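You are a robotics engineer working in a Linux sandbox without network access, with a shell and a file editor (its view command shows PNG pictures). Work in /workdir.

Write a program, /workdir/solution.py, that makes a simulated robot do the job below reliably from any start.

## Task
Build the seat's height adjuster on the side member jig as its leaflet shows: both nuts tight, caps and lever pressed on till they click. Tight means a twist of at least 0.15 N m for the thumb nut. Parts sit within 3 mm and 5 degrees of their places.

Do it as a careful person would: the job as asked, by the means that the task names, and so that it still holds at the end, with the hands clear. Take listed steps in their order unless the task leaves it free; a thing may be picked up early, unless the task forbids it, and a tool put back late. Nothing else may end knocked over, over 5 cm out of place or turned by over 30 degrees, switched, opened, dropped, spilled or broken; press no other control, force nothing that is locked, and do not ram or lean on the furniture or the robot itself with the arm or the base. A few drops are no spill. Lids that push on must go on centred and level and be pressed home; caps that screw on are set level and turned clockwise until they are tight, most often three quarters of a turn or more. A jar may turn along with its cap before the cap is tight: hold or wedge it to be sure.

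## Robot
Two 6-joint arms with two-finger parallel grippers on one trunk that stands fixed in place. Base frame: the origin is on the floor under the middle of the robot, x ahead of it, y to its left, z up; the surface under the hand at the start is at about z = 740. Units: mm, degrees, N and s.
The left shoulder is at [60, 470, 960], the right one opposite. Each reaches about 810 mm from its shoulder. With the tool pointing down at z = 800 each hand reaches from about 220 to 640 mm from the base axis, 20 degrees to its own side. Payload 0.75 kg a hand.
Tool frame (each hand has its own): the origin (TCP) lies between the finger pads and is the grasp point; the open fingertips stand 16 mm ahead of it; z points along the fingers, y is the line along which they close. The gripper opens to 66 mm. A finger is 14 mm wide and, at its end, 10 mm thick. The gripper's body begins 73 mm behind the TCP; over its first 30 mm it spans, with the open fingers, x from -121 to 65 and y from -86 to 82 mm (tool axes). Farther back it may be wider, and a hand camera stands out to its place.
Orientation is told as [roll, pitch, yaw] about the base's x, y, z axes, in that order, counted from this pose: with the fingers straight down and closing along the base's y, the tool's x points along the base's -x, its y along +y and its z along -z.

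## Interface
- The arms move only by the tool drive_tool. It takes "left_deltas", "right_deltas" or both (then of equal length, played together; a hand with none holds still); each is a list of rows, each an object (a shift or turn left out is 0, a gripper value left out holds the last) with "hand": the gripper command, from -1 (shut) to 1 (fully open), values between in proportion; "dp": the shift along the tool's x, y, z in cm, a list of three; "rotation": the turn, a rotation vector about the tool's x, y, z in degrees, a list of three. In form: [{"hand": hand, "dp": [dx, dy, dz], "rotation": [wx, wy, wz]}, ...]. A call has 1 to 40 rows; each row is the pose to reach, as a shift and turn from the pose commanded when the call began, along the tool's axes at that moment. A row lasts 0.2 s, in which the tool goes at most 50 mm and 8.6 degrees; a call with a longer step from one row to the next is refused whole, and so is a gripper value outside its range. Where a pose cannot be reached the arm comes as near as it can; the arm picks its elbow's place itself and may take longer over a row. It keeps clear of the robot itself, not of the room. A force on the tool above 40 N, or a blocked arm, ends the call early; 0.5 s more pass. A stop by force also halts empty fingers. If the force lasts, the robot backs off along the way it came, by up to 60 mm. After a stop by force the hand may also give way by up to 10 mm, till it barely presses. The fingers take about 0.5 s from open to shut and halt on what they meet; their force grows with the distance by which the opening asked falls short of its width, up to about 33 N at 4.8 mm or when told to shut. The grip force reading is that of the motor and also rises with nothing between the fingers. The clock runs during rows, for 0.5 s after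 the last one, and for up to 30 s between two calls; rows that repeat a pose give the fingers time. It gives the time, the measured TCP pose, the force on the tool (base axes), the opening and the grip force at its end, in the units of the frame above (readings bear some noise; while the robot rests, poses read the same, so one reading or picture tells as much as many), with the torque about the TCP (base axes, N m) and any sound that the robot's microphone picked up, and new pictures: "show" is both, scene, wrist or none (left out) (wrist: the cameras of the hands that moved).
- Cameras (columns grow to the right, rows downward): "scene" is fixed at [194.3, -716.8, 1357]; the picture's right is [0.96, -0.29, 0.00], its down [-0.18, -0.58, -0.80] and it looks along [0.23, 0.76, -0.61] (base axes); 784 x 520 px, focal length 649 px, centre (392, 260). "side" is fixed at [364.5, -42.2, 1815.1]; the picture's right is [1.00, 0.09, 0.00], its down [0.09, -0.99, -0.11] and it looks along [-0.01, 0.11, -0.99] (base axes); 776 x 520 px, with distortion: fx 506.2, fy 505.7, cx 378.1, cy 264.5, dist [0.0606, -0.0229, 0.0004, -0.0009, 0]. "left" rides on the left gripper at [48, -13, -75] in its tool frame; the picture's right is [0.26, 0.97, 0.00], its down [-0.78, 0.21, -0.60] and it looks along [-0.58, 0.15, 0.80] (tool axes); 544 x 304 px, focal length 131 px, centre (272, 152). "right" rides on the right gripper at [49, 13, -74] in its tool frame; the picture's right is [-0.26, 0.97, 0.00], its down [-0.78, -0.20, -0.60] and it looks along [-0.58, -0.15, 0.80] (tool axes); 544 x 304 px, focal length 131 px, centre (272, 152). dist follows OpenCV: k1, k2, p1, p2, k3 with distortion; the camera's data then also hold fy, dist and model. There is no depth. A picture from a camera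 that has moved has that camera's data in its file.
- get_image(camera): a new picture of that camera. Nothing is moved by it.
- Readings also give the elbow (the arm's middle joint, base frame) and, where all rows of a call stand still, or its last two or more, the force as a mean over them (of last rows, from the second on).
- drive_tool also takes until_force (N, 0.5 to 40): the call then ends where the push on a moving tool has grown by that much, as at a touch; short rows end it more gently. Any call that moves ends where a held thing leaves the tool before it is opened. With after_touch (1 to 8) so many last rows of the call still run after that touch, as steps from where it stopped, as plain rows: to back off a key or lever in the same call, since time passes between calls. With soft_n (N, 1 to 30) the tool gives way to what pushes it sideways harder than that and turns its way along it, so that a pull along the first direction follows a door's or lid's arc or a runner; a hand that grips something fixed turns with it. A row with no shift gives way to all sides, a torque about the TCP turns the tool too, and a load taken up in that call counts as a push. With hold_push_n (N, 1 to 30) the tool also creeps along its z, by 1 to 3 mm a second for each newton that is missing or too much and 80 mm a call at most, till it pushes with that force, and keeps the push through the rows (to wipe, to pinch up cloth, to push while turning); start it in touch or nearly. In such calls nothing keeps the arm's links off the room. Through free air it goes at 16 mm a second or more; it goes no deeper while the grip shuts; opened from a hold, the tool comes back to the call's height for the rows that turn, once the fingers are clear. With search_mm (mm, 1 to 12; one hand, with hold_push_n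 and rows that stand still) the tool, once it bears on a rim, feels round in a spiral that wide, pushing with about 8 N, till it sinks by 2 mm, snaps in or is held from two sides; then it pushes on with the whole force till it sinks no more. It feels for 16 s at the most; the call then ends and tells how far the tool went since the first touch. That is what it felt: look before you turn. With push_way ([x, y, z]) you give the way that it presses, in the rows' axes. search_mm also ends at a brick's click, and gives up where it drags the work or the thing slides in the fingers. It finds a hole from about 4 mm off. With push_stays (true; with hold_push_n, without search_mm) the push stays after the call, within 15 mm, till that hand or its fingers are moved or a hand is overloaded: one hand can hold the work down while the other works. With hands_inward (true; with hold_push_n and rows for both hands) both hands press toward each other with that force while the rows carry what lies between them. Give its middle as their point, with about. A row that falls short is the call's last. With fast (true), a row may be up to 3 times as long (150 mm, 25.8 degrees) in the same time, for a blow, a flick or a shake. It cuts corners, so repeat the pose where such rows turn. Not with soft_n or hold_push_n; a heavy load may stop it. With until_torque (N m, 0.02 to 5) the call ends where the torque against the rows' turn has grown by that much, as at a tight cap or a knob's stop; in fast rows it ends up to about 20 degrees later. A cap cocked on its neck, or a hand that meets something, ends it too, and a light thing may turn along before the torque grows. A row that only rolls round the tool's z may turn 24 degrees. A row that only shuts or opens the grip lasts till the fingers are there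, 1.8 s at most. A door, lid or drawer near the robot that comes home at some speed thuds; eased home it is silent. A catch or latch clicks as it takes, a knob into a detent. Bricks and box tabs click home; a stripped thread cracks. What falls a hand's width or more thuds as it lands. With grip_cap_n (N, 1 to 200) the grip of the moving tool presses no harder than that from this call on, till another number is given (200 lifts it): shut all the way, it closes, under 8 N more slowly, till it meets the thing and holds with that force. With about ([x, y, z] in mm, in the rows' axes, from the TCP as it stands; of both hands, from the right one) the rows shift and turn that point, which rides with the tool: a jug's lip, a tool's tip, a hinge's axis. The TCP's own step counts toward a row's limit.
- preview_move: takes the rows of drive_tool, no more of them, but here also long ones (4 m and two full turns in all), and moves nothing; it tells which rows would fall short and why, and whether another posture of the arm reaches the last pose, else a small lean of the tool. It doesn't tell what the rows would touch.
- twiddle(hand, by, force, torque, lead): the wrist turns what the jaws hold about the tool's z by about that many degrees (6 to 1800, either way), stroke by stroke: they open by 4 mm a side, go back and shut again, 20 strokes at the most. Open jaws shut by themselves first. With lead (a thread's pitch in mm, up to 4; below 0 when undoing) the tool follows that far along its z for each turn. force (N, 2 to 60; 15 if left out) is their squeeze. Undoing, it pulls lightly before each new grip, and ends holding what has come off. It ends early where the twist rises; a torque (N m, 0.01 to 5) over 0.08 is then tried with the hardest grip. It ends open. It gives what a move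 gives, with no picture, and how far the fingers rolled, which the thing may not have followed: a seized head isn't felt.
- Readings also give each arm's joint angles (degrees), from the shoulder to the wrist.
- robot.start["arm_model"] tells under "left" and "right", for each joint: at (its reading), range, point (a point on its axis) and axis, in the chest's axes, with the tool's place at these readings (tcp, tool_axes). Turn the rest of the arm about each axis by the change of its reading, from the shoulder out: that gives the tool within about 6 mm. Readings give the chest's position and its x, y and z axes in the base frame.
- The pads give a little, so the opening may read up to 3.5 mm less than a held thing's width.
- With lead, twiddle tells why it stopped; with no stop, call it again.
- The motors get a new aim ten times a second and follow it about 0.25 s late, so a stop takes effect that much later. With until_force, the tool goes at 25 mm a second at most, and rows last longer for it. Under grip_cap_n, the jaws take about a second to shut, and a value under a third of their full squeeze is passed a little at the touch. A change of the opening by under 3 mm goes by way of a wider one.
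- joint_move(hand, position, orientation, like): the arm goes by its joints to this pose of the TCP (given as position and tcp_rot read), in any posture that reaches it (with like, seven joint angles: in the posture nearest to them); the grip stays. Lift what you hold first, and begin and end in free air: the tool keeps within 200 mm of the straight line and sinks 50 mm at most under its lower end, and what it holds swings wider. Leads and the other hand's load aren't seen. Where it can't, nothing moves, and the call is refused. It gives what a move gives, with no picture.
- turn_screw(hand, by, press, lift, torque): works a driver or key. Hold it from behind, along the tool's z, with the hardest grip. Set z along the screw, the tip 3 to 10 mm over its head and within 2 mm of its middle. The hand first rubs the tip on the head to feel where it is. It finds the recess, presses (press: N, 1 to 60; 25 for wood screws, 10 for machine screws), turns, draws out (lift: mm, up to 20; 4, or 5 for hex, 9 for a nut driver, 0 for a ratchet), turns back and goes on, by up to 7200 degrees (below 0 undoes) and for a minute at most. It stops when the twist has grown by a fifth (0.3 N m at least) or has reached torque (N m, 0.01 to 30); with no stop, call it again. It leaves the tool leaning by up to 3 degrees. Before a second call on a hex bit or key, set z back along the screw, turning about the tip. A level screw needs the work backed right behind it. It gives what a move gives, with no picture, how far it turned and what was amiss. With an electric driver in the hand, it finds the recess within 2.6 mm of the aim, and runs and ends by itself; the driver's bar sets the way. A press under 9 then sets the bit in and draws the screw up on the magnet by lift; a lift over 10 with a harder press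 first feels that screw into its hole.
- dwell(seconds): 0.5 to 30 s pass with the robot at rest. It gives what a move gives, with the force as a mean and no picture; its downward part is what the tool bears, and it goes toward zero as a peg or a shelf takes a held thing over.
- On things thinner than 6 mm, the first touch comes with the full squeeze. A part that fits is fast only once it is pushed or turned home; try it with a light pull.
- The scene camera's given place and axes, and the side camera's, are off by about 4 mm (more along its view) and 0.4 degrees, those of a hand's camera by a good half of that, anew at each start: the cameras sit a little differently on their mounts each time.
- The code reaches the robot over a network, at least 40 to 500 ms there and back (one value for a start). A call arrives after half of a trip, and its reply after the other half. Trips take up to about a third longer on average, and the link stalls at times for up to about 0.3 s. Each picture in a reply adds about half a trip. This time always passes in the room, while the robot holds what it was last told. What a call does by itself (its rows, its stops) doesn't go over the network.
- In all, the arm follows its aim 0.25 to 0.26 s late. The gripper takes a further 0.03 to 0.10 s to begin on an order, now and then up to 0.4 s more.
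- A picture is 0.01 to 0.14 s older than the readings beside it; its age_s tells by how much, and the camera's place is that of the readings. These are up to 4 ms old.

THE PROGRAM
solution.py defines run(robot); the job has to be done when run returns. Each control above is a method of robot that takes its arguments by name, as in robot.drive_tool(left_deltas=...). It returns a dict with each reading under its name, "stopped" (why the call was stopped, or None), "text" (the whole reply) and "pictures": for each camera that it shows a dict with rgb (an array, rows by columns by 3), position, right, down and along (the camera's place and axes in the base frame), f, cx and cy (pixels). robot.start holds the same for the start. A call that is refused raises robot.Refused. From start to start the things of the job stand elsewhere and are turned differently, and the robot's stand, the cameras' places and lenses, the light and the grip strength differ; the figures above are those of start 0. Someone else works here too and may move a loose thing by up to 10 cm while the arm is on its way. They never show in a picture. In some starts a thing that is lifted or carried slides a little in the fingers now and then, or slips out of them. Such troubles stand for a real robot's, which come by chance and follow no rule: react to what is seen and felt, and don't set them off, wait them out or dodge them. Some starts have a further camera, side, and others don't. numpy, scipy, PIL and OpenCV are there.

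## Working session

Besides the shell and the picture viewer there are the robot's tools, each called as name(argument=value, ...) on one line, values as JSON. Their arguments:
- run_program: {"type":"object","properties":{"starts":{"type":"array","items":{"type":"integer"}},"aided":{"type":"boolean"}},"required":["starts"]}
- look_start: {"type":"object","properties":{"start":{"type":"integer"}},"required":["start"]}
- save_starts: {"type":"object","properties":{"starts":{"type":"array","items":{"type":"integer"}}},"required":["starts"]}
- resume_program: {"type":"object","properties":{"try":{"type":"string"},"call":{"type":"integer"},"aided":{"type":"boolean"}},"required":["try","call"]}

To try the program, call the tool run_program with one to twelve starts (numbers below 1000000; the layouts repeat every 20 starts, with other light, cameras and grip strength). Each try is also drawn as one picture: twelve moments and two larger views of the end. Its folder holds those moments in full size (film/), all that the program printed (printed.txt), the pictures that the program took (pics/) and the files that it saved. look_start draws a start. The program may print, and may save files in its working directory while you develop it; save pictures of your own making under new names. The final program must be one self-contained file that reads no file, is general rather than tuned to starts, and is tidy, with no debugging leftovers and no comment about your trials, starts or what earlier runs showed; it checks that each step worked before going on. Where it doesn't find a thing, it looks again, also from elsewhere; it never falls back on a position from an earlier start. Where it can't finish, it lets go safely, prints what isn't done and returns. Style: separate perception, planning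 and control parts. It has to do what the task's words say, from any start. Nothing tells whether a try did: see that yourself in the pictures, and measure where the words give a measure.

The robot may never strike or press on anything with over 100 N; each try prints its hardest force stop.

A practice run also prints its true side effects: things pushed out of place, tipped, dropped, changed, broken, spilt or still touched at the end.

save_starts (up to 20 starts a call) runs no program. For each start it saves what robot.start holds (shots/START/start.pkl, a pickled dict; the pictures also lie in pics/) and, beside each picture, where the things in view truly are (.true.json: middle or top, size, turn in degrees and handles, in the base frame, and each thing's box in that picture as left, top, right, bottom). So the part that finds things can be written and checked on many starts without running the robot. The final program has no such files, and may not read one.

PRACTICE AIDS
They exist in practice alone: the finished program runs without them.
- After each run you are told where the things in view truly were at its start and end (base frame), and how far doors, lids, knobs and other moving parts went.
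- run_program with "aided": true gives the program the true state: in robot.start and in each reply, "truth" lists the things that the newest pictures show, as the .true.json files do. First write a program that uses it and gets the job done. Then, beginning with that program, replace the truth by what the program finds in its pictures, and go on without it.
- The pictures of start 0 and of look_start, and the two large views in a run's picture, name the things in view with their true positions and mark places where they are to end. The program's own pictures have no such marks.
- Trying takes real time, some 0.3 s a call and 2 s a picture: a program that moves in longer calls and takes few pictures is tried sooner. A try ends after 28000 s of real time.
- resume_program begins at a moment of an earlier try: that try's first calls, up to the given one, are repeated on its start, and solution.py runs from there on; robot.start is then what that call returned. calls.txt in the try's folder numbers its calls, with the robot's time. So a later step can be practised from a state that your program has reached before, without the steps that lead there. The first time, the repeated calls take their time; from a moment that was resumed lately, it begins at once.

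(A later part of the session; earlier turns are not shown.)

```bash
cd /workdir && cat src/s2_vision.py src/s3_find.py
```

```text
# ======================================================================================
# Perception: pictures, and fitting shapes to them
# ======================================================================================

@dataclass
class Fit:
    """A shape's pose in a camera's frame, and what the picture's edges say of it."""
    pose: np.ndarray
    seen: int = 0
    agreement: float = 0.0
    information: np.ndarray = field(default_factory=lambda: np.zeros((6, 6)))
    pull: np.ndarray = field(default_factory=lambda: np.zeros(6))


class View:
    """A hand camera's picture, with the joints that were read beside it."""
    EDGE_NOISE = 0.6

    def __init__(self, picture, side, joints, gap):
        self.rgb, self.side, self.joints, self.gap = picture["rgb"], side, joints, gap
        self.focal = picture["f"]
        self.centre = np.array([picture["cx"], picture["cy"]]) - 0.5
        red, green, blue = np.moveaxis(self.rgb.astype(np.float32), 2, 0)
        self.channels = np.dstack([0.3 * red + 0.59 * green + 0.11 * blue,
                                   0.7 * (red - green), 0.5 * (blue - green)])
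        self.covered = np.zeros(self.rgb.shape[:2], np.uint8)
        self.camera = None

    @cached_property
    def colours(self):
        """Logarithms relative to the green table's: shade, and tints toward red and blue."""
        red, green, blue = np.moveaxis(np.log(self.rgb.astype(np.float32) + 4), 2, 0)
        colours = np.dstack([green, red - green, blue - green])
        samples = colours[::3, ::3][(self.covered[::3, ::3] == 0) & (green[::3, ::3] > 4)]
        greenness = -samples[:, 1] - samples[:, 2]
        table = (greenness > 0.18) & (greenness < 0.5) & (samples[:, 1] < 0.08)
        return colours - np.median(samples[table] if table.any() else samples, axis=0)

    def pixels(self, points):
        return self.focal * points[..., :2] / np.maximum(points[..., 2:], 3) + self.centre

    def cover_fingers(self, mount):
        for hull in Fingers(self.gap).hulls:
            corners = np.round(self.pixels(carry(inverse(mount), hull))).astype(np.int32)
            cv2.fillConvexPoly(self.covered, cv2.convexHull(corners), 1)
        self.covered = cv2.dilate(self.covered, np.ones((5, 5)))

    def shows(self, points):
        """Which points of the camera's frame lie in the picture and beside the fingers."""
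        size = np.array(self.covered.shape[::-1])
        places = np.round(self.pixels(points)).astype(int)
        inside = (points[..., 2] > 10) & ((places > 2) & (places < size - 3)).all(-1)
        places = places.clip(0, size - 1)
        return inside & (self.covered[places[..., 1], places[..., 0]] == 0)

    def nearest_edges(self, places, normals, reach):
        """The way along each normal to the likeliest edge, and whether there is one."""
        steps = np.arange(-reach - 1, reach + 1.01, 0.5)
        profile = 0
        for aside in (-1, 0, 1):
            line = (places + aside * normals[:, ::-1] * (-1, 1))[:, None]
            line = (line + normals[:, None] * steps[:, None]).astype(np.float32)
            profile = profile + cv2.remap(self.channels, line[..., 0], line[..., 1],
                                          cv2.INTER_CUBIC, borderMode=cv2.BORDER_REPLICATE) / 3
        slope = np.linalg.norm(profile[:, 2:] - profile[:, :-2], axis=2)
        before, here, after, steps = slope[:, :-2], slope[:, 1:-1], slope[:, 2:], steps[2:-2]
        score = np.minimum(here, 40) ** 0.7 * np.exp(-0.5 * (steps / (0.6 * reach)) ** 2)
        score *= (here >= after) & (here > before) & (here > 4)
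        best = (np.arange(len(places)), score.argmax(1))
        bend = np.minimum(before[best] - 2 * here[best] + after[best], -1e-6)
        return steps[best[1]] + 0.25 * (before[best] - after[best]) / bend, score[best] > 0

    def visible(self, shape, at, others=()):
        if isinstance(shape, Fingers):
            return np.ones(len(shape.points), bool)
        keep = self.shows(points := carry(at, shape.points))
        for other, other_at in [(shape, at), *others]:
            back = inverse(other_at)
            keep[keep] = ~other.hides(carry(back, points[keep]), back[:3, 3])
        return keep

    def fit(self, shape, expected, covariance, reaches=(4, 3, 2, 1.5), others=(), first=None):
        """Moves a shape from its expected pose onto the edges; others may hide it."""
        at, prior = expected if first is None else first, np.linalg.inv(covariance)
        for reach in reaches:
            keep = self.visible(shape, at, others)
            if keep.sum() < 8:
                return Fit(expected)
            points = shape.points[keep]
            places = self.pixels(carry(at, points))
            ways = unit(self.pixels(carry(at, points + 0.1 * shape.directions[keep])) - places)
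            normals = ways[:, ::-1] * (1, -1)
            distances, found = self.nearest_edges(places, normals, reach)
            goals = (places * normals).sum(1) + distances
            for softness in (0.6, 0.35, 0.25, 0.25):
                seen = carry(at, points)
                flat = seen[:, :2] / seen[:, 2:]
                misses = goals - ((self.focal * flat + self.centre) * normals).sum(1)
                slopes = np.c_[normals, -(flat * normals).sum(1)] * self.focal / seen[:, 2:]
                slopes = slopes @ at[:3, :3]
                slopes = np.c_[slopes, np.cross(points, slopes)]
                weights = found / (self.EDGE_NOISE * (1 + (misses / (softness * reach)) ** 2)) ** 2
                information = slopes.T @ (slopes * weights[:, None])
                pull = slopes.T @ (weights * misses)
                step = np.linalg.solve(information + prior,
                                       pull - prior @ twist_between(expected, at))
                at = twisted(at, step)
        agreement = (found & (abs(misses) < 0.7)).mean()
        return Fit(at, len(points), agreement, information, pull - information @ step)


class Calibration:
    """How the arms and their cameras truly stand, and where the jig is, from all views so far.

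    For each arm: six joint offsets, the sag of shoulder and elbow, and the twist of the camera
    on its mount. For the jig: x, y, z and yaw.
    """
    ARM_SPREAD = np.r_[np.full(6, 2 * DEG), 0.5 * DEG, 0.5 * DEG, [2.0] * 3, [0.25 * DEG] * 3]
    JIG_SPREAD = np.array([200, 200, 0.3, 10 * DEG])
    UNMODELLED = spread(0.25, 0.07)

    def __init__(self, start, kinematics):
        self.kinematics = kinematics
        self.usual = np.r_[np.zeros(28), 390, 0, TABLE_Z, 0]
        self.prior = np.diag(np.r_[self.ARM_SPREAD, self.ARM_SPREAD, self.JIG_SPREAD] ** -2.0)
        self.values, self.covariance = self.usual.copy(), np.linalg.inv(self.prior)
        self.sightings, self.mounts = [], {}
        for side in SIDES:
            picture = start["pictures"][side]
            axes = np.transpose([picture[name] for name in ("right", "down", "along")])
            axes = Rotation.from_matrix(read_pose(start, side)[:3, :3].T @ axes).as_matrix()
            self.mounts[side] = pose(CAMERA_PLACE[side], axes)

    @staticmethod
    def span(side):
        first = 14 * SIDES.index(side)
        return slice(first, first + 14)

    @property
    def jig(self):
        return level_pose(*self.values[-4:])

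    def mount(self, side):
        return twisted(self.mounts[side], self.values[self.span(side)][8:])

    def true_joints(self, side, joints):
        values = self.values[self.span(side)]
        sag = values[6:8] * self.kinematics[side].leverage(joints)
        return joints + values[:6] + np.r_[0, sag, 0, 0, 0]

    def tool(self, side, joints):
        """Where the tool truly is at these readings."""
        return self.kinematics[side].tool(self.true_joints(side, joints))

    def readings(self, side, tool):
        """The joint readings at which the tool truly has this pose."""
        wanted = joints = self.kinematics[side].joints(tool)
        for _ in range(3):
            joints = joints + wanted - self.true_joints(side, joints)
        return joints

    def predict(self, side, joints=None):
        """The jig's pose in the camera (without joints: the tool's), and its slopes."""
        mount, slopes = self.mount(side), np.zeros((6, len(self.values)))
        arm, at = slopes[:, self.span(side)], inverse(mount)
        if joints is not None:
            kinematics, jig = self.kinematics[side], self.jig
            tool, twists = kinematics.frames(self.true_joints(side, joints))
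            at = inverse(tool @ mount) @ jig
            arm[:, :6] = -adjoint(inverse(jig)) @ twists
            arm[:, 6:8] = arm[:, 1:3] * kinematics.leverage(joints)
            slopes[:3, -4:-1], slopes[5, -1] = jig[:3, :3].T, 1
        arm[:, 8:] = -adjoint(inverse(at))
        return at, slopes

    def wobble(self, side, at):
        """What the model misses in one view, as a covariance of the twist of a thing seen."""
        into = adjoint(inverse(self.mount(side) @ at))
        return into @ self.UNMODELLED @ into.T

    def expect(self, side, joints=None):
        at, slopes = self.predict(side, joints)
        return at, slopes @ self.covariance @ slopes.T + self.wobble(side, at)

    def add(self, side, joints, fit):
        blur = np.eye(6) + fit.information @ self.wobble(side, fit.pose)
        self.sightings.append((side, joints, fit.pose, np.linalg.solve(blur, fit.information),
                               np.linalg.solve(blur, fit.pull)))
        for _ in range(3 if len(self.sightings) < 16 else 1):
            information, pull = self.prior.copy(), self.prior @ (self.usual - self.values)
            for side, joints, seen, weight, own_pull in self.sightings:
                at, slopes = self.predict(side, joints)
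                miss = twist_between(at, seen)
                trust = 1 / (1 + miss @ weight @ miss / 40) if len(self.sightings) > 16 else 1
                information += trust * slopes.T @ weight @ slopes
                pull += trust * slopes.T @ (weight @ miss + own_pull)
            self.covariance = np.linalg.inv(information)
            self.values = self.values + self.covariance @ pull


# ======================================================================================
# Perception: finding things by colour
# ======================================================================================

class Plan:
    """A picture's colours as seen from straight above, true to scale at one height."""

    def __init__(self, view, height, area, cell):
        x0, x1, y0, y1 = area
        self.cell = cell
        x, y = np.meshgrid(np.arange(x0, x1, cell), np.arange(y0, y1, cell))
        self.places = np.dstack([x, y])
        points = np.dstack([x, y, 0 * x + height])
        rays = points - view.camera[:3, 3]
        self.slant = np.linalg.norm(rays[..., :2], axis=2) / -rays[..., 2]
        points = carry(inverse(view.camera), points)
        self.valid = view.shows(points)
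        pixels = view.pixels(points).astype(np.float32)
        colours = cv2.remap(view.colours, pixels[..., 0], pixels[..., 1], cv2.INTER_LINEAR)
        self.shade, self.red, self.blue = np.moveaxis(colours, 2, 0)
        self.table = np.hypot(self.red, self.blue) < 0.09

    def stamp(self, outlines, yaw, radius):
        """A square mask with the turned outlines filled in."""
        half = int(radius / self.cell)
        mask = np.zeros((2 * half + 1, 2 * half + 1), np.float32)
        for outline in outlines:
            cells = outline @ turn((0, 0, yaw))[:2, :2].T / self.cell + half
            cv2.fillPoly(mask, [np.round(cells * 16).astype(np.int32)], 1.0, shift=4)
        return mask

    def grown(self, mask, margin):
        size = 2 * round(margin / self.cell) + 1
        return cv2.dilate(mask, cv2.getStructuringElement(cv2.MORPH_ELLIPSE, (size, size)))

    def vote(self, evidence, stamp):
        """For each place of the stamp, the share of it that agrees less the share that does not."""
        signed = np.where(self.valid, 2 * evidence.astype(np.float32) - 1, 0).astype(np.float32)
        return cv2.filter2D(signed, -1, stamp / abs(stamp).sum(), borderType=cv2.BORDER_CONSTANT)


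def jig_guesses(view):
    """Likely poses of the jig: a grey plate on the green table, with a dark rail."""
    plan = Plan(view, TABLE_Z + BASE_TOP, (220, 580, -420, 420), 3.0)
    guesses = []
    for yaw in np.arange(-9, 10, 3) * DEG:
        plate = plan.stamp([box(-88, 88, -148, 148)], yaw, 210)
        border = plan.stamp([box(-104, 104, -168, 168)], yaw, 210) - plate
        rail = plan.stamp([box(-78, -54, -140, 140)], yaw, 210)
        score = (plan.vote(~plan.table, plate) + plan.vote(plan.table, border)
                 + 0.5 * plan.vote(plan.shade < -0.45, rail))
        best = np.unravel_index(score.argmax(), score.shape)
        guesses.append((score[best], level_pose(*plan.places[best], TABLE_Z, yaw)))
    return [guess for _, guess in sorted(guesses, key=lambda pair: -pair[0])]


def first_jig_fit(view, expected, covariance):
    """The best fit of the jig where the camera's place is only roughly known."""
    best = Fit(expected)
    for guess in jig_guesses(view)[:4]:
        for height in (0, -12, 12):
            first = inverse(view.camera) @ raised(guess, height)
            fit = view.fit(JIG, first, covariance, (12, 10, 8, 5, 3, 2, 1.5))
            if fit.agreement * fit.seen > best.agreement * best.seen:
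                best = fit
            if best.agreement > 0.88 and best.seen > 350:
                return best
    return best


def part_guesses(view, kind, foot, area):
    """Poses at which a patch of a part's colour has its outline, each with a score up to 1."""
    shape = kind.shape
    plan = Plan(view, foot + kind.bulk, area, 3.0 if kind.period else 2.0)
    evidence, outlines = kind.colour(plan), [each - shape.middle for each in shape.outlines]
    yaws, scores = np.arange(0, kind.period or 0.1, 10 * DEG), []
    for yaw in yaws:
        body = plan.stamp(outlines, yaw, shape.radius + 14)
        border = plan.grown(body, 10) - plan.grown(body, 3)
        scores.append(plan.vote(evidence, body / body.sum() - border / border.sum()))
    around = plan.stamp([disc(0, 0, 36)], 0, 38) - plan.stamp([disc(0, 0, 22)], 0, 38)
    bare = plan.vote(plan.table, around)
    plausible = bare > -0.45 if foot == TABLE_Z else bare < 0
    score, guesses = np.max(scores, axis=0) * (plausible & (plan.slant < 1.8)), []
    while score.max() > 0.45 and len(guesses) < kind.count + 2:
        best = np.unravel_index(score.argmax(), score.shape)
        yaw = yaws[np.argmax([each[best] for each in scores])]
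        at = level_pose(*plan.places[best], foot, yaw) @ level_pose(*-shape.middle, 0)
        guesses.append((score[best], at))
        score[np.linalg.norm(plan.places - plan.places[best], axis=2) < 20] = 0
    return guesses


@dataclass(eq=False)
class Part:
    """A part as last seen: its pose, the weight of the evidence, and the pose's covariance."""
    kind: Kind
    pose: np.ndarray
    weight: float = 1.0
    doubt: np.ndarray = field(default_factory=lambda: np.zeros((6, 6)))

    @property
    def middle(self):
        return carry(self.pose, np.r_[self.kind.shape.middle, 0])

    def loosen(self, shift, angle):
        """Allows for its having moved by so many mm and degrees."""
        turning = np.ones(3) * angle * (1, 1, 1 if self.kind.period else 0.001)
        self.doubt = self.doubt + spread(shift, turning)

    def turn_by(self, step):
        """Moves it by a pose that is given in its own frame."""
        into = adjoint(inverse(step))
        self.pose, self.doubt = self.pose @ step, into @ self.doubt @ into.T

    def overlaps(self, other):
        return np.linalg.norm(self.middle - other.middle) < 18 or any(
            b.kind.shape.height_at(carry(inverse(b.pose) @ a.pose, a.kind.shape.points)).mean() > 1
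            for a, b in ((self, other), (other, self)))

    def fit(self, view, others, reaches=(4, 3, 2, 1.5)):
        """What a view makes of it: the edges' agreement, the share in sight, pose and doubt.

        Its apparent size tells little of its distance, so that is allowed to err.
        """
        shape, into = self.kind.shape, inverse(view.camera)
        at, others = into @ self.pose, [(other, into @ place) for other, place in others]
        sight = np.r_[at[:3, 3] @ at[:3, :3], 0, 0, 0] * (0.003 + 0.12 / shape.radius)
        total = self.doubt + np.outer(sight, sight)
        fit = view.fit(shape, at, total, reaches, others)
        share = self.doubt @ np.linalg.inv(total)
        gained = total - np.linalg.inv(np.linalg.inv(total) + fit.information)
        return (fit.agreement, fit.seen / len(shape.points),
                twisted(self.pose, share @ twist_between(at, fit.pose)),
                self.doubt - share @ gained @ share.T)


def detect(view, kind, foot, area, others):
    """The parts of a kind that stand at one height."""
    found, eye = [], view.camera[:3, 3]
    for score, guess in part_guesses(view, kind, foot, area):
        part = Part(kind, guess)
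        part.loosen((4, 4, 0.6), (0.1, 0.1, 5))
        agreement, in_sight, part.pose, _ = part.fit(view, others)
        part.weight = score * agreement ** 2 * min(1, 250 / np.linalg.norm(part.middle - eye))
        if part.weight > 0.2 and in_sight > 0.35:
            found.append(part)
    return found


class Scene:
    """What lies where: the loose parts, the mounted ones, and where bare table was seen."""
    AREA, CELL = (180, 800, -720, 600), 2.0

    def __init__(self, calibration):
        self.calibration = calibration
        self.loose, self.mounted = [], []
        x0, x1, y0, y1 = self.AREA
        self.places = np.dstack(np.meshgrid(np.arange(x0, x1, self.CELL),
                                            np.arange(y0, y1, self.CELL)))
        self.table = np.zeros(self.places.shape[:2], bool)
        self.pad = self.table.copy()

    def things(self, without=None):
        return [(JIG, self.calibration.jig)] + [
            (part.kind.shape, part.pose) for part in self.loose + self.mounted if part is not without]

    def local(self, at):
        """The map's cells in the frame of a level pose."""
        return (self.places - at[:2, 3]) @ at[:2, :2]

    def track(self, part, view, reaches=(4, 3, 2, 1.5)):
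        """Refines a part's pose; tells whether the view shows it there."""
        part.loosen(0.3, 0.1)
        agreement, in_sight, at, doubt = part.fit(view, self.things(part), reaches)
        if agreement > 0.45 and in_sight > 0.15:
            part.pose, part.doubt = at, doubt
            return True
        return False

    def is_gone(self, part, view):
        ray = part.middle - view.camera[:3, 3]
        if np.linalg.norm(ray) > 340 or np.hypot(*ray[:2]) > -1.2 * ray[2]:
            return False
        trial = Part(part.kind, part.pose)
        trial.loosen((2.5, 2.5, 0.6), (0.1, 0.1, 2))
        agreement, in_sight, _, _ = trial.fit(view, self.things(part))
        return in_sight > 0.5 and agreement < 0.45

    def update(self, view):
        """Takes in all that a view shows of the table."""
        plan = Plan(view, TABLE_Z, self.AREA, self.CELL)
        table = (plan.valid & plan.table & (plan.slant < 2.2)).astype(np.uint8)
        self.table |= cv2.morphologyEx(table, cv2.MORPH_OPEN, np.ones((3, 3))) > 0
        self.loose = [part for part in self.loose if not self.is_gone(part, view)]
        x, y, _ = view.camera[:3, 3]
        area = (max(215, x - 330), min(720, x + 330), y - 330, y + 330)
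        jig = [(JIG, self.calibration.jig)]
        for kind in KINDS:
            for height in {0, kind.stored}:
                for part in detect(view, kind, TABLE_Z + height, area, jig):
                    if not JIG.height_at(carry(inverse(self.calibration.jig), part.middle)):
                        self.admit(part)

    def admit(self, new):
        """Keeps the best supported parts that can lie side by side."""
        rivals = [part for part in self.loose if part.overlaps(new)]
        if any(part.weight >= new.weight for part in rivals):
            return
        self.loose = [part for part in self.loose if part not in rivals] + [new]
        alike = [part for part in self.loose if part.kind is new.kind]
        if len(alike) + sum(part.kind is new.kind for part in self.mounted) > new.kind.count:
            self.loose.remove(min(alike, key=lambda part: part.weight))

    def vacate(self, part):
        """Notes what a part leaves behind when it is lifted: bare table, or its pad."""
        self.loose.remove(part)
        self.table, self.pad = self.ground([part])

    def ground(self, parts):
        """The cells of the table and of the links' pad, with those under these parts."""
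        table, pad = self.table.copy(), self.pad.copy()
        for part in parts:
            local, height = self.local(part.pose), part.pose[2, 3] - TABLE_Z
            if height < 5:
                under = (part.kind.shape.height_at(local) > 0).astype(np.uint8)
                table |= cv2.dilate(under, np.ones((7, 7))) > 0
            elif part.kind.stored and height < part.kind.stored + 5:
                pad |= (abs(local) < (105, 68)).all(2)
        return table, pad
```

```bash
cd /workdir && cat dv.py t18.py t17.py nt.sh t10.py t12.py lay.py; ls runs; ls shots/0 shots/0/pics; cat shots/0/pics/*scene.true.json | head -c 6000
```

```text
# offline helpers
import build,pickle,sys
open('/workdir/core.py','w').write(build.core())
from core import *
from mont import mont
np.set_printoptions(precision=2,suppress=True,linewidth=200)
def shot(s): return pickle.load(open(f'/workdir/shots/{s}/start.pkl','rb'))
def mkview(rep,h,K): return View(rep['pictures'][h],h,K[h].joints(read_pose(rep,h)),rep[h+'_finger_gap'])
def draw(v,items=(),s=3,crop=None,cover=False,gamma=1):
    im=(255*(v.rgb[:,:,::-1]/255.)**gamma).astype(np.uint8)
    if cover: im=im.copy(); im[v.covered>0,0]=150
    im=cv2.resize(im,None,fx=s,fy=s,interpolation=cv2.INTER_CUBIC)
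    for i,(sh,at,*o) in enumerate(items):
        P=carry(at,sh.points[v.visible(sh,at,*o)])
        for u in v.pixels(P): cv2.circle(im,tuple(np.round(((u+.5)*s-.5)*16).astype(int).tolist()),14,[(0,255,255),(255,0,255),(255,255,0)][i%3],-1,cv2.LINE_AA,4)
    return im if crop is None else im[int(max(0,crop[1])*s):int(crop[3]*s),int(max(0,crop[0])*s):int(crop[2]*s)]
def getrun(name):
    d=pickle.load(open(f'/workdir/runs/{name}/log.pkl','rb'));st=d['start']
    K={h:Kinematics(st,h) for h in SIDES};C=Calibration(st,K);C.values=d['values'];C.sightings=d['sightings'];V={}
    for i,e in enumerate(d['log']):
        if e['kind']=='view':
            v=View(e['picture'],e['side'],e['joints'],e['gap']);m=C.mount(v.side);v.cover_fingers(m);v.camera=C.tool(v.side,v.joints)@m;v.e=e;V[i]=v
    return d,C,V
def around(v,p,r=60,s=4,items=(),gamma=.8):
    u=v.pixels(carry(inverse(v.camera),np.array([p],float)))[0];return draw(v,items,s,(u[0]-r,u[1]-r*.75,u[0]+r,u[1]+r*.75),gamma=gamma)
def refit(C,V,fingers=True):
    C.sightings=[];K=C.kinematics
    for h in SIDES:
        for v in [v for v in V.values() if v.side==h and v.gap>60][:3]:
            at,cov=C.expect(h);f=v.fit(Fingers(v.gap),at,cov,(8,6,4,3,2,1.5))
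            if f.agreement>.85:C.sightings.append((h,None,f.pose,np.linalg.solve(np.eye(6)+f.information@C.wobble(h,f.pose),f.information),f.pull*0))
    fits=[]
    for v in V.values():
        at,cov=C.expect(v.side,v.joints);f=v.fit(JIG,at,C.wobble(v.side,at)*25,(3,2,1.5))
        if f.agreement>.7 and f.seen>60: fits.append((v,f))
    for v,f in fits:
        blur=np.eye(6)+f.information@C.wobble(v.side,f.pose);C.sightings.append((v.side,v.joints,f.pose,np.linalg.solve(blur,f.information),np.linalg.solve(blur,f.pull)))
    for _ in range(4): C.add(v.side,v.joints,Fit(f.pose))
    for v in V.values(): v.camera=C.tool(v.side,v.joints)@C.mount(v.side)
def ortho(v,T,z,x0,x1,y0,y1,res=.2,grid=10):
    x,y=np.meshgrid(np.arange(x0,x1,res),np.arange(y1,y0,-res));u=v.pixels(carry(inverse(v.camera)@T,np.dstack([x,y,0*x+z]))).astype(np.float32)
    im=cv2.remap((255*(v.rgb[:,:,::-1]/255.)**.8).astype(np.uint8),u[...,0],u[...,1],cv2.INTER_CUBIC)
    for a in range(int(np.ceil(x0/grid))*grid,x1,grid):
        for b in range(int(np.ceil(y0/grid))*grid,y1,grid): cv2.circle(im,(int((a-x0)/res),int((y1-b)/res)),2 if a==0 or b==0 else 1,(0,0,255),-1)
    return im
from dv import *
d,C,V=getrun(sys.argv[1]);lo,hi=int(sys.argv[2]),int(sys.argv[3]);ims=[]
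for i,v in V.items():
    if lo<=i<=hi:
        its=[(KINDS[k].shape,at) for k,at in v.e.get('parts',[])][-1:]
        u=v.pixels(carry(inverse(C.mount(v.side)),np.array([[0,0,25.]])))[0];r=int(sys.argv[4]) if len(sys.argv)>4 else 55
        im=draw(v,its,int(round(200/r)),(u[0]-r,u[1]-r,u[0]+r,u[1]+r*.6),gamma=.8).copy();cv2.putText(im,str(i),(5,20),0,.7,(0,255,0),2);ims.append(im)
n=3;ims=[cv2.resize(i,ims[0].shape[1::-1]) for i in ims];ims+=[0*ims[0]]*(-len(ims)%n)
cv2.imwrite('v/a.png',np.vstack([np.hstack(ims[i:i+n]) for i in range(0,len(ims),n)]))
import pickle,sys,glob,collections,re
for n in sorted(glob.glob(sys.argv[1])):
    d=pickle.load(open(n+'/log.pkl','rb'))
    for i,e in enumerate(d['log']):
        if e['kind']=='call':
            x=[l for l in e['reply']['text'].split('\n') if not l.startswith(('t:','left_','right_','chest','left joints','right joints')) and 'snap' not in l]
            if x: print(n,i+1,e['control'],x)
grep -v "  track\|  jig\|CHECKPOINT\|  approach" runs/$1/notes.txt | sed 's/; the commanded pose is now the measured one//g; s/stopped in row [0-9]* ([a-z]* hand)://g; s/  */ /g' | cut -c1-${2:-190}
from dv import *
import time
from lay import truth
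J=pickle.load(open('jigs.pkl','rb'))
KN={k.name:k for k in KINDS}
def mypose(t):
    F=level_pose(*t['centre'][:2],t['foot_top_z'][0],t['yaw']*DEG)
    return F@{'toothed link':level_pose(9.5,17,0),'ratchet unit':level_pose(0,0,0,np.pi/2),'height lever':level_pose(54.5,0,0,np.pi)}.get(t['name'],np.eye(4)) if KN[t['name']].period else level_pose(*F[:3,3])
def link(a,b,z): return level_pose(*(np.add(a,b)/2),z,np.arctan2(b[1]-a[1],b[0]-a[0]))
SEATS=[(BUSH,level_pose(*p,26),20) for p in(REAR_PIN,FRONT_PIN)]+[(TOOTHED_LINK,link(REAR_PIN,REAR_RAIL_PIN,28.3),18),(FRONT_LINK,link(FRONT_PIN,FRONT_RAIL_PIN,28.3),18)]+[(CAP,level_pose(*p,36),10) for p in(REAR_PIN,FRONT_PIN,REAR_RAIL_PIN,FRONT_RAIL_PIN)]+[(RATCHET,level_pose(30,-18,26),40)]+[(NUT,level_pose(*p,55),11) for p in STUDS]+[(LEVER,level_pose(30,-18,55,np.pi/2),12),(HUB_CAP,level_pose(30,-18,66),5)]
def tl(T): return int(round(np.degrees(np.arccos(-T[2,2]))))
if __name__=='__main__':
  for s in map(int,sys.argv[1:]) if sys.argv[1:] else range(20):
    st=shot(s);K={h:Kinematics(st,h) for h in SIDES};C=Calibration(st,K);C.values[-4:-2]=J[s][:2];S=Scene(C);t0=time.time()
    for t in truth(s):
        if t['name'] in KN: S.loose.append(Part(KN[t['name']],mypose(t)))
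    x,y=np.moveaxis(S.places,2,0);S.table=(x>232)&(y<J[s][1]+450)&~((x>J[s][0]+255)&(abs(y-J[s][1]-60)<230))
    for p in S.loose:
        if p.kind.stored:S.table&=~(abs(S.local(p.pose)-(0,-8))<(90,45)).all(2)
    out=[];q5=180
    for k,seat,rise in SEATS:
        goal=C.jig@seat;cands=[p for p in S.loose if p.kind is k]
        if not cands: out.append('?');continue
        p=min(cands,key=lambda p:np.linalg.norm(p.middle-goal[:3,3]));o=''
        for n in range(3):
            try: leg=Planner(K,S,p).first_leg(goal,rise+5)
            except Trouble: o+='FAIL';S.vacate(p);break
            a=p.pose@leg.picking;dest=(goal if leg.rest is None else leg.rest)@leg.spin;b=dest@leg.placing;k_=K[leg.side]
            q=np.array(sweep(k_,*[k_.joints(within_reach(k_,raised(T,TRAVEL_Z-z))) for T,z in((a,p.pose[2,3]),(b,dest[2,3]))],30))/DEG;q5=min(q5,q[:,4].min())
            if abs(np.diff(q,axis=0)).max(initial=0)>12:o+='JUMP';print(q)
            o+=f'{leg.side[0]}{tl(a)}'+(f'/{tl(b)}' if tl(a)!=tl(b) else'')+('' if leg.rest is None else 'm' if dest[2,3]>750 else 't');S.vacate(p);p.pose=dest
            if leg.rest is None:break
            S.loose.append(p)
        p.pose=goal;S.mounted.append(p);out.append(k.name[:2]+':'+o)
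    print(s,int(J[s][1]),*out,'q5 %d %.0fs'%(q5,time.time()-t0),flush=True)
from t10 import *
import glob
def rebuilt(name):
    d,C,V=getrun(name);S=Scene(C)
    for v in list(V.values())[:18]:S.update(v)
    return d,C,V,S
def planall(K,C,S):
    out=[]
    for k,seat,rise in SEATS:
        goal=C.jig@seat;cands=[p for p in S.loose if p.kind is k]
        if not cands: out.append('?');continue
        p=min(cands,key=lambda p:np.linalg.norm(p.middle-goal[:3,3]));o=''
        for n in range(3):
            try: leg=Planner(K,S,p).first_leg(goal,rise+5)
            except Trouble: o+='FAIL';S.vacate(p);break
            a=p.pose@leg.picking;dest=(goal if leg.rest is None else leg.rest)@leg.spin;b=dest@leg.placing
            o+=f'{leg.side[0]}{tl(a)}'+(f'/{tl(b)}' if tl(a)!=tl(b) else'')+('' if leg.rest is None else 'm' if dest[2,3]>750 else 't');S.vacate(p);p.pose=dest
            if leg.rest is None:break
            S.loose.append(p)
        p.pose=goal;S.mounted.append(p);out.append(k.name[:2]+':'+o)
    return out
if __name__=='__main__':
  ims=[]
  for name in sorted(glob.glob('runs/'+sys.argv[1])):
    name=name[5:];d,C,V,S=rebuilt(name);s=int(name.split('start')[1])%20;T=truth(s);o=[]
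    for p in S.loose:
        c=[mypose(t) for t in T if t['name']==p.kind.name]
        if not c: o.append(p.kind.name[:2]+'?');continue
        m=min(c,key=lambda m:np.linalg.norm((m-p.pose)[:3,3]));e=twist_between(m,p.pose);o.append('%s%.0f,%.0f'%(p.kind.name[:2],*(p.pose-m)[:2,3])+(',%.0fd'%(e[5]/DEG) if p.kind.period else''))
    print(name,C.values[-4:]*[1,1,1,1/DEG],*o)
    h=Terrain(S).heights;ims.append(cv2.applyColorMap(np.uint8(np.clip(np.sqrt(h)*22,0,255)),cv2.COLORMAP_TURBO).transpose(1,0,2)[::-1,::-1])
    print('   ',*planall(C.kinematics,C,S))
  mont(ims,'v/a.png',2,1)
import json,glob,numpy as np,cv2
def truth(s):
    T={}
    for f in sorted(glob.glob(f'/workdir/shots/{s}/pics/*.true.json')):
        for t in json.load(open(f))['things']: T[(t['name'],tuple(t['centre']))]=t
    return list(T.values())
if __name__=='__main__':
    from mont import mont
    ims=[];names=set()
    for s in range(20):
        im=np.full((300,480,3),255,np.uint8);k=.36
        px=lambda x,y:(int((600-y)*k),int((930-x)*k))
        for sy in(470,-470): cv2.circle(im,px(60,sy),int(598*k),(200,200,200))
        for t in truth(s):
            names.add((t['name'],tuple(t['size']),t['foot_top_z'][0]))
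            x,y,_=t['centre'];a=np.radians(t['yaw']);R=np.array([[np.cos(a),-np.sin(a)],[np.sin(a),np.cos(a)]])
            P=np.array([[-1,-1],[1,-1],[1,1],[-1,1]])*np.array(t['size'][:2])/2@R.T+[x,y]
            c={'retaining cap':(0,0,255),'pivot bush':(255,160,0),'thumb nut':(0,160,200),'hub cap':(200,0,200),'toothed link':(0,160,200),'ratchet unit':(0,130,0)}.get(t['name'],(0,0,0))
            cv2.polylines(im,[np.array([px(*p) for p in P])],True,c)
        cv2.rectangle(im,(0,0),(479,299),(0,0,0));cv2.putText(im,str(s),(5,290),0,.6,(0,0,0));ims.append(im)
    mont(ims,'v/a.png',4,1);print(*sorted(names),sep='\n')
002_start13
003_start0
004_start0
005_start0
005_start21
005_start42
006_start0
007_start0
008_start0
008_start14
008_start9
009_start102
009_start103
009_start107
009_start115
010_start0
010_start9
011_start0
012_start1
012_start2
013_start0
013_start9
014_start0
015_start0
016_start0
017_start0
018_start0
019_start0
020_start0
021_start16
021_start4
shots/0:
pics
start.pkl

shots/0/pics:
000_left.json
000_left.png
000_left.true.json
000_right.json
000_right.png
000_right.true.json
000_scene.json
000_scene.png
000_scene.true.json
000_side.json
000_side.png
000_side.true.json
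{"time_s": 0.0, "things": [{"name": "pivot bush", "centre": [364.0, 300.0, 745.0], "size": [24.0, 24.0, 10.0], "yaw": 172.0, "tilt": 0, "foot_top_z": [740.0, 750.0], "box": [321, 186, 334, 196]}, {"name": "pivot bush", "centre": [306.0, 288.0, 745.0], "size": [24.0, 24.0, 10.0], "yaw": -123.0, "tilt": 0, "foot_top_z": [740.0, 750.0], "box": [291, 194, 304, 204]}, {"name": "front link", "centre": [505.0, 277.0, 755.0], "size": [131.0, 32.0, 6.0], "yaw": -79.0, "tilt": 0, "foot_top_z": [752.0, 758.0], "box": [383, 163, 426, 198]}, {"name": "toothed link", "centre": [537.0, 100.0, 755.0], "size": [152.0, 70.0, 6.0], "yaw": -79.0, "tilt": 0, "foot_top_z": [752.0, 758.0], "box": [419, 207, 495, 251]}, {"name": "ratchet unit", "centre": [524.0, -85.0, 760.0], "size": [53.0, 94.0, 41.0], "yaw": -94.0, "tilt": 0, "foot_top_z": [740.0, 781.0], "box": [458, 278, 522, 314]}, {"name": "retaining cap", "centre": [277.0, 397.0, 747.0], "size": [24.0, 24.0, 14.0], "yaw": 39.0, "tilt": 0, "foot_top_z": [740.0, 754.0], "box": [266, 166, 279, 178]}, {"name": "retaining cap", "centre": [333.0, 370.0, 747.0], "size": [24.0, 24.0, 14.0], "yaw": -93.0, "tilt": 0, "foot_top_z": [740.0, 754.0], "box": [297, 168, 310, 180]}, {"name": "retaining cap", "centre": [380.0, 247.0, 747.0], "size": [24.0, 24.0, 14.0], "yaw": 2.0, "tilt": 0, "foot_top_z": [740.0, 754.0], "box": [335, 196, 349, 209]}, {"name": "retaining cap", "centre": [255.0, 311.0, 747.0], "size": [24.0, 24.0, 14.0], "yaw": -93.0, "tilt": 0, "foot_top_z": [740.0, 754.0], "box": [260, 190, 274, 203]}, {"name": "thumb nut", "centre": [398.0, -147.0, 748.0], "size": [22.0, 22.0, 16.0], "yaw": -121.0, "tilt": 0, "foot_top_z": [740.0, 756.0], "box": [415, 342, 431, 360]}, {"name": "thumb nut", "centre": [354.0, -314.0, 748.0], "size": [22.0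, 22.0, 16.0], "yaw": 51.0, "tilt": 0, "foot_top_z": [740.0, 756.0], "box": [425, 450, 445, 474]}, {"name": "height lever", "centre": [569.0, -170.0, 748.0], "size": [147.0, 38.0, 16.0], "yaw": -13.0, "tilt": 0, "foot_top_z": [740.0, 756.0], "box": [494, 320, 604, 349]}, {"name": "hub cap", "centre": [317.0, -188.0, 747.0], "size": [26.0, 26.0, 14.0], "yaw": -75.0, "tilt": 0, "foot_top_z": [740.0, 754.0], "box": [362, 378, 382, 400]}, {"name": "link pad", "centre": [523.0, 182.0, 746.0], "size": [340.0, 90.0, 12.0], "yaw": -79.0, "tilt": 0, "foot_top_z": [740.0, 752.0], "box": [365, 162, 508, 271]}, {"name": "height adjuster leaflet", "centre": [725.0, 135.0, 873.0], "size": [420.0, 193.0, 265.0], "yaw": -90.0, "tilt": 0, "foot_top_z": [740.0, 1005.0], "box": [453, 16, 688, 289]}]}
```

View /workdir/start0/pics/000_scene.png

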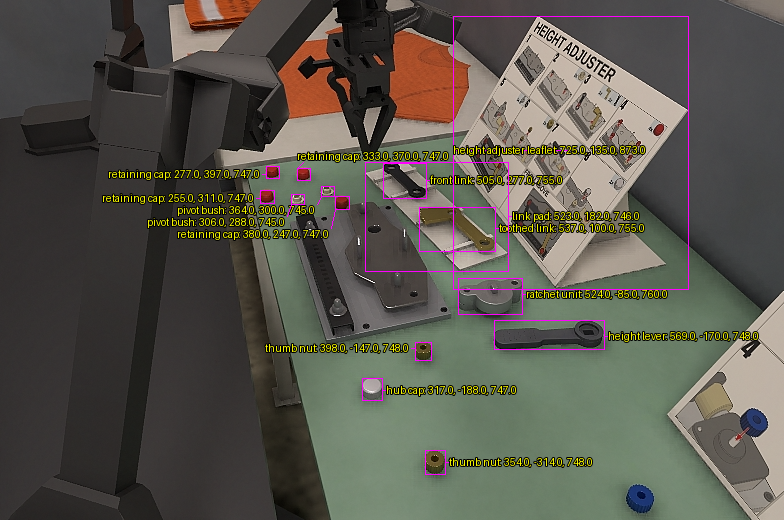

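```bash
cd /workdir && sh nt.sh 021_start4 200; ls runs/021_start4 runs/021_start4/film; cat x8.py
```

```text
40 ratchet unit right cost 2.16 tilt 0.0 False
51 miss [-1.55 0.83 45.85] [-0.26 -0.3 -0.52] held [ 1. -0.01 32.38]
53 entry [ 0.11 -0.81 40.47]
54 in [-0.52 -0.75 32.6 ] [3. 1.8 0.9]
55 down [ 0.11 -0.51 0.84] [-1.1 0.1 6.7] []
56 seated [ 0.08 -0.48 0.85]
59 nut on the far stud right cost 0.62 tilt 0.0 False
68 miss [-0.7 0.36 19.59] [ 0.09 0.26 -0.23] held [ 1.94 0.1 22.31]
71 entry [ 0.66 0.51 15.5 ]
72 in [-0.03 -0.21 8.13] [ 4.2 2.1 13.5]
72 down [-0.03 -0.21 8.13] [ 4.2 2.1 13.5] []
73 back None [-0.16 0.06 7.42] roll -39.25 F [2.1 1.3 8.1] tw -0.22 gap 20.0 166.2 []
75 fore None [ 0.22 -0.26 6.93] roll 40.27 F [ 0.2 0.8 11.6] tw 0.08 gap 20.0 170.7 []
77 back None [1.24 0.6 3.67] roll -38.97 F [-2.7 -1.9 2.2] tw -0.03 gap 29.0 175.5 []
79 fore None [ 1.71 -0.42 3.37] roll 40.08 F [7.1 3.6 9.6] tw 0.02 gap 20.3 180.2 []
81 back None [2.07 1.48 2.2 ] roll -38.6 F [4.2 3.6 2.6] tw -0.07 gap 29.4 184.9 []
83 fore None [ 2.93 -1. 1.4 ] roll 39.74 F [8.4 4.9 8.8] tw 0.09 gap 20.5 189.6 []
85 back None [3.44 1.87 4.18] roll 0.52 F [-4.7 -3.1 2.2] tw -0.03 gap 29.5 193.0 []
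87 return [5.35 2.73 3.79] roll -149.5 F [-8. -4.3 2.4] tw -0.01 gap 29.5 195.9 []
89 shut [ 6.88 -0.74 3.8 ] roll -150.01 F [-12.6 -8.4 3.3] tw 0.01 gap 19.9 197.1 []
90 stroke [2.93 4.84 0.99] roll 149.48 F [-12.6 -7.6 0.1] tw -0.03 gap 19.8 202.5 []
92 return [5.91 3.31 2.09] roll -149.48 F [-5.4 -3. 2. ] tw -0.06 gap 29.8 207.0 []
94 shut [ 7.83 -0.68 2.11] roll -149.63 F [-5.3 -4.5 2.4] tw 0.01 gap 19.9 208.2 []
95 stroke [ 2.81 4.85 -0.5 ] roll 148.88 F [-5.3 -2.9 0.9] tw 0.01 gap 19.9 213.1 []
97 return [5.09 2.23 1.21] roll -148.76 F [-8.6 -5.7 0.5] tw -0.03 gap 30.0 217.8 []
99 shut [ 7.01 -0.87 1.32] roll -149.19 F [-1.2 -3.3 6.3] tw 0.02 gap 20.0 219.0 []
100 stroke [ 2.26 4.84 -1.1 ] roll 148.58 F [-8. -5.1 -0.3] tw 0.03 gap 19.8 224.6 []
102 return [5.98 2.14 0.21] roll -149.38 F [-0.1 -0.4 1.7] tw 0.01 gap 29.8 229.0 []
104 shut [ 7.16 -0.67 -0.18] roll -149.78 F [-0.5 -2.3 4.2] tw -0.05 gap 20.4 230.2 []
105 stroke [ 1.88 3.85 -1.29] roll 148.98 F [-9.9 -5.2 0.1] tw 0.05 gap 20.0 234.7 []
107 return [5.79 3.12 0.51] roll -149.08 F [2.4 1.9 1.8] tw -0.04 gap 28.9 239.1 []
109 shut [ 7.77 -0.81 0.43] roll -149.85 F [-5.8 -5.3 0.3] tw -0.0 gap 19.9 240.3 []
110 stroke [ 2.57 4.74 -2.19] roll 149.05 F [-9.2 -5.1 0.5] tw 0.01 gap 19.8 245.9 []
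112 return [ 6.05 2.76 -0.39] roll -149.05 F [-1.5 0.4 0.8] tw 0.02 gap 29.8 250.3 []
114 shut [ 7.33 -0.62 0.13] roll -149.46 F [-5.6 -4. 0.4] tw -0.02 gap 20.1 251.5 []
115 stroke [ 2.62 4.82 -2.39] roll 149.24 F [-6.8 -3.8 -0.1] tw 0.08 gap 19.9 255.9 []
117 return [ 6.38 2.23 -0.69] roll -149.2 F [-0.3 0.4 -0.3] tw 0.0 gap 30.0 260.4 []
119 shut [ 7.66 -0.87 -0.87] roll -149.63 F [-1.6 -3.1 0.6] tw 0.0 gap 19.7 261.6 []
120 stroke [ 2.47 4.9 -2.39] roll 149.22 F [-4.1 -1.8 0.6] tw 0.05 gap 19.8 265.6 []
122 return [ 5.9 3.02 -1.59] roll -148.69 F [3.2 2.1 0.1] tw -0.04 gap 30.0 270.1 []
124 shut [ 7.57 -0.92 -1.37] roll -149.25 F [-5.9 -5.8 0. ] tw -0.06 gap 20.1 271.3 []
125 stroke [ 2.86 5.01 -2.88] roll 148.81 F [-13.1 -7.4 0.5] tw 0.01 gap 20.0 276.1 []
128 nut on the near stud right cost 0.5 tilt 0.0 False
137 miss [-0.2 -0.17 19.75] [-0.11 -0.33 0.48] held [ 1.02 0.17 22.39]
139 entry [ 0.23 -0.72 13.42]
140 in [-0.05 -0.49 8.54] [ 2.3 1.6 14.5]
140 down [-0.05 -0.49 8.54] [ 2.3 1.6 14.5] []
141 back None [-0.1 0.88 7.23] roll -49.08 F [3. 2. 8.4] tw -0.27 gap 20.0 304.9 []
143 fore None [ 1.48 -0.4 7.06] roll 29.07 F [-2.3 -0.8 6.9] tw 0.11 gap 20.0 309.4 []
145 back None [0.62 1.26 5.08] roll -48.73 F [3.1 2.6 2.2] tw -0.08 gap 29.9 314.0 []
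147 fore None [ 2.2 -0.48 4.5 ] roll 29.29 F [8. 5.4 8.5] tw 0.07 gap 20.3 318.7 []
149 back None [1.26 2.37 3.9 ] roll -48.73 F [0.8 0.3 2. ] tw -0.03 gap 29.3 323.4 []
151 fore None [ 3.24 -0.21 3.42] roll 28.66 F [4. 2.9 7.8] tw 0.02 gap 20.5 328.1 []
153 back None [2.93 3. 5.8 ] roll -10.27 F [-7.2 -5.6 -1. ] tw 0.02 gap 29.3 331.4 []
155 return [3.55 3.18 6.41] roll -148.83 F [-8.7 -6.3 1.3] tw -0.04 gap 29.6 334.2 []
157 shut [ 5.91 -0.44 6.31] roll -149.87 F [-4.7 -7.5 3.7] tw 0.03 gap 20.7 335.4 []
158 stroke [0.99 1.74 4.83] roll 149.32 F [-9.2 -7.2 3.6] tw 0.05 gap 20.1 339.4 []
160 return [4.33 2.98 5.01] roll -149.4 F [-3.4 -2.7 0.7] tw 0.01 gap 29.0 343.9 []
162 shut [ 6.71 -0.64 5.32] roll -149.75 F [-3.5 -6.2 3.4] tw -0.01 gap 19.9 345.0 []
163 stroke [1.65 3.75 3.23] roll 149.19 F [-13.5 -10.2 -0.5] tw 0.02 gap 20.2 349.5 []
165 return [4.42 3.63 3.93] roll -149.21 F [-1.3 -1.6 -0.3] tw -0.0 gap 30.0 353.9 []
167 shut [ 7.27 -0.37 3.74] roll -149.61 F [ 0.1 -2.9 1.5] tw -0.01 gap 19.7 355.1 []
168 stroke [1.69 3.74 1.63] roll 149.28 F [-3.7 -3.4 0.1] tw 0.08 gap 20.0 360.0 []
170 return [3.88 3.34 2.93] roll -149.45 F [-2. -2.7 -0.8] tw 0.09 gap 30.1 364.4 []
172 shut [ 6.92 -0.52 3.03] roll -150.05 F [-0.7 -5. 0.8] tw 0.02 gap 20.0 365.7 []
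173 stroke [1.49 3.65 1.03] roll 149.09 F [-7.2 -5.3 -1.4] tw 0.04 gap 20.0 371.1 []
175 return [3.69 3.74 2.53] roll -149.6 F [-2.8 -2.4 0.5] tw 0.04 gap 30.2 375.6 []
177 shut [ 5.96 -0.71 2.75] roll -149.92 F [-3.6 -6.6 0.7] tw 0.06 gap 19.9 376.8 []
178 stroke [1.65 3.76 1.04] roll 148.99 F [-10.8 -7.8 -0.8] tw 0.05 gap 19.9 381.7 []
180 return [3.55 3.49 2.34] roll -149.08 F [-2.5 -2.2 -0.2] tw 0.03 gap 29.9 386.1 []
182 shut [ 5.19 -0.66 2.56] roll -149.48 F [-3.7 -5.2 0.2] tw 0.0 gap 20.0 387.3 []
183 stroke [1.08 2.71 0.55] roll 149.05 F [-7.6 -5.8 0.3] tw 0.01 gap 20.1 391.7 []
185 return [2.92 2.61 2.05] roll -148.98 F [-5.5 -5. -0.5] tw 0.02 gap 29.2 396.1 []
187 shut [ 5.87 -0.41 2.06] roll -149.68 F [ 0.4 -3.7 1. ] tw 0.07 gap 20.2 397.3 []
188 stroke [1.56 3.67 0.04] roll 149.18 F [-4.1 -3. 0. ] tw 0.05 gap 20.2 402.2 []
190 return [3.74 3.34 1.64] roll -149.21 F [-0.1 -0.6 -0.1] tw -0.04 gap 30.1 406.6 []
192 shut [ 5.96 -0.71 1.66] roll -149.53 F [-2.7 -5.5 1.1] tw 0.0 gap 20.1 407.8 []
193 stroke [1.66 3.67 0.24] roll 149.08 F [-7.6 -4.6 -2.7] tw 0.07 gap 20.1 412.7 []
196 lever right cost 0.68 tilt 0.0 False
205 miss [-0.14 -0.53 21.17] [0.11 0.38 0.06] held [-50.01 -0.31 19.64]
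210 entry [ 0.36 -0.91 14.01]
211 in [ 0.19 -1.48 6.83] [2.1 1.2 3.7]
212 down [ 0.24 -1.44 0.36] [-0.8 -1. 10.8] ['heard: snap']
213 seated [ 0.26 -1.67 0.23]
216 hub cap right cost 0.65 tilt 0.0 False
225 miss [-1.21 -1.45 12.08] [-1.08 0.83 -0.19] held [ 1.05 -0.24 22.88]
226 entry [ 0.26 -0.58 7.82]
227 in [1.68 0.2 2.43] [ 0.6 0.3 10.6]
228 down [ 1.57 -0.59 1.23] [ 0. -0.2 17.4] ['heard: snap']
229 seated [ 1.65 -0.62 1.31]
232 wall 341.49 t 478.7
runs/021_start4:
calls.txt
ck_10.txt
ck_11.txt
ck_12.txt
ck_8.txt
ck_9.txt
film
film.png
log.pkl
notes.txt
pics
printed.txt
solution.py

runs/021_start4/film:
00_0s.png
01_23s.png
02_53s.png
03_71s.png
04_123s.png
05_157s.png
06_196s.png
07_235s.png
08_287s.png
09_339s.png
10_424s.png
11_479s.png
def run(robot):
    job=make_job(robot);rig=job.rig
    def roll(to,step=22,**o):
        a=to*DEG-arm.joints[5];n=int(abs(a)/(step*DEG))+1
        r=arm.drive([arm.row(np.array([0,0,0,0,0,a*(k+1)/n])) for k in range(n)],**o)
        note('roll',to,arm.joints[5]/DEG,arm.tool[:3,3],arm.force,r['left_ft_torque'],arm.gap,r['t'],extra(r));return r['stopped']
    try:
        arm,part,leg,held,goal=job.bring(SEATS[9])
        note(arm.tool[:3,3])
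        roll(150,hold_push_n=6,until_torque=.3)
        for k in range(10):
            arm.grip(29)
            roll(-150);arm.look();arm.grip(0)
            if roll(150,hold_push_n=3,until_torque=.3): break
            arm.look()
        arm.grip(29);arm.look()
    finally: save(job.rig)
```

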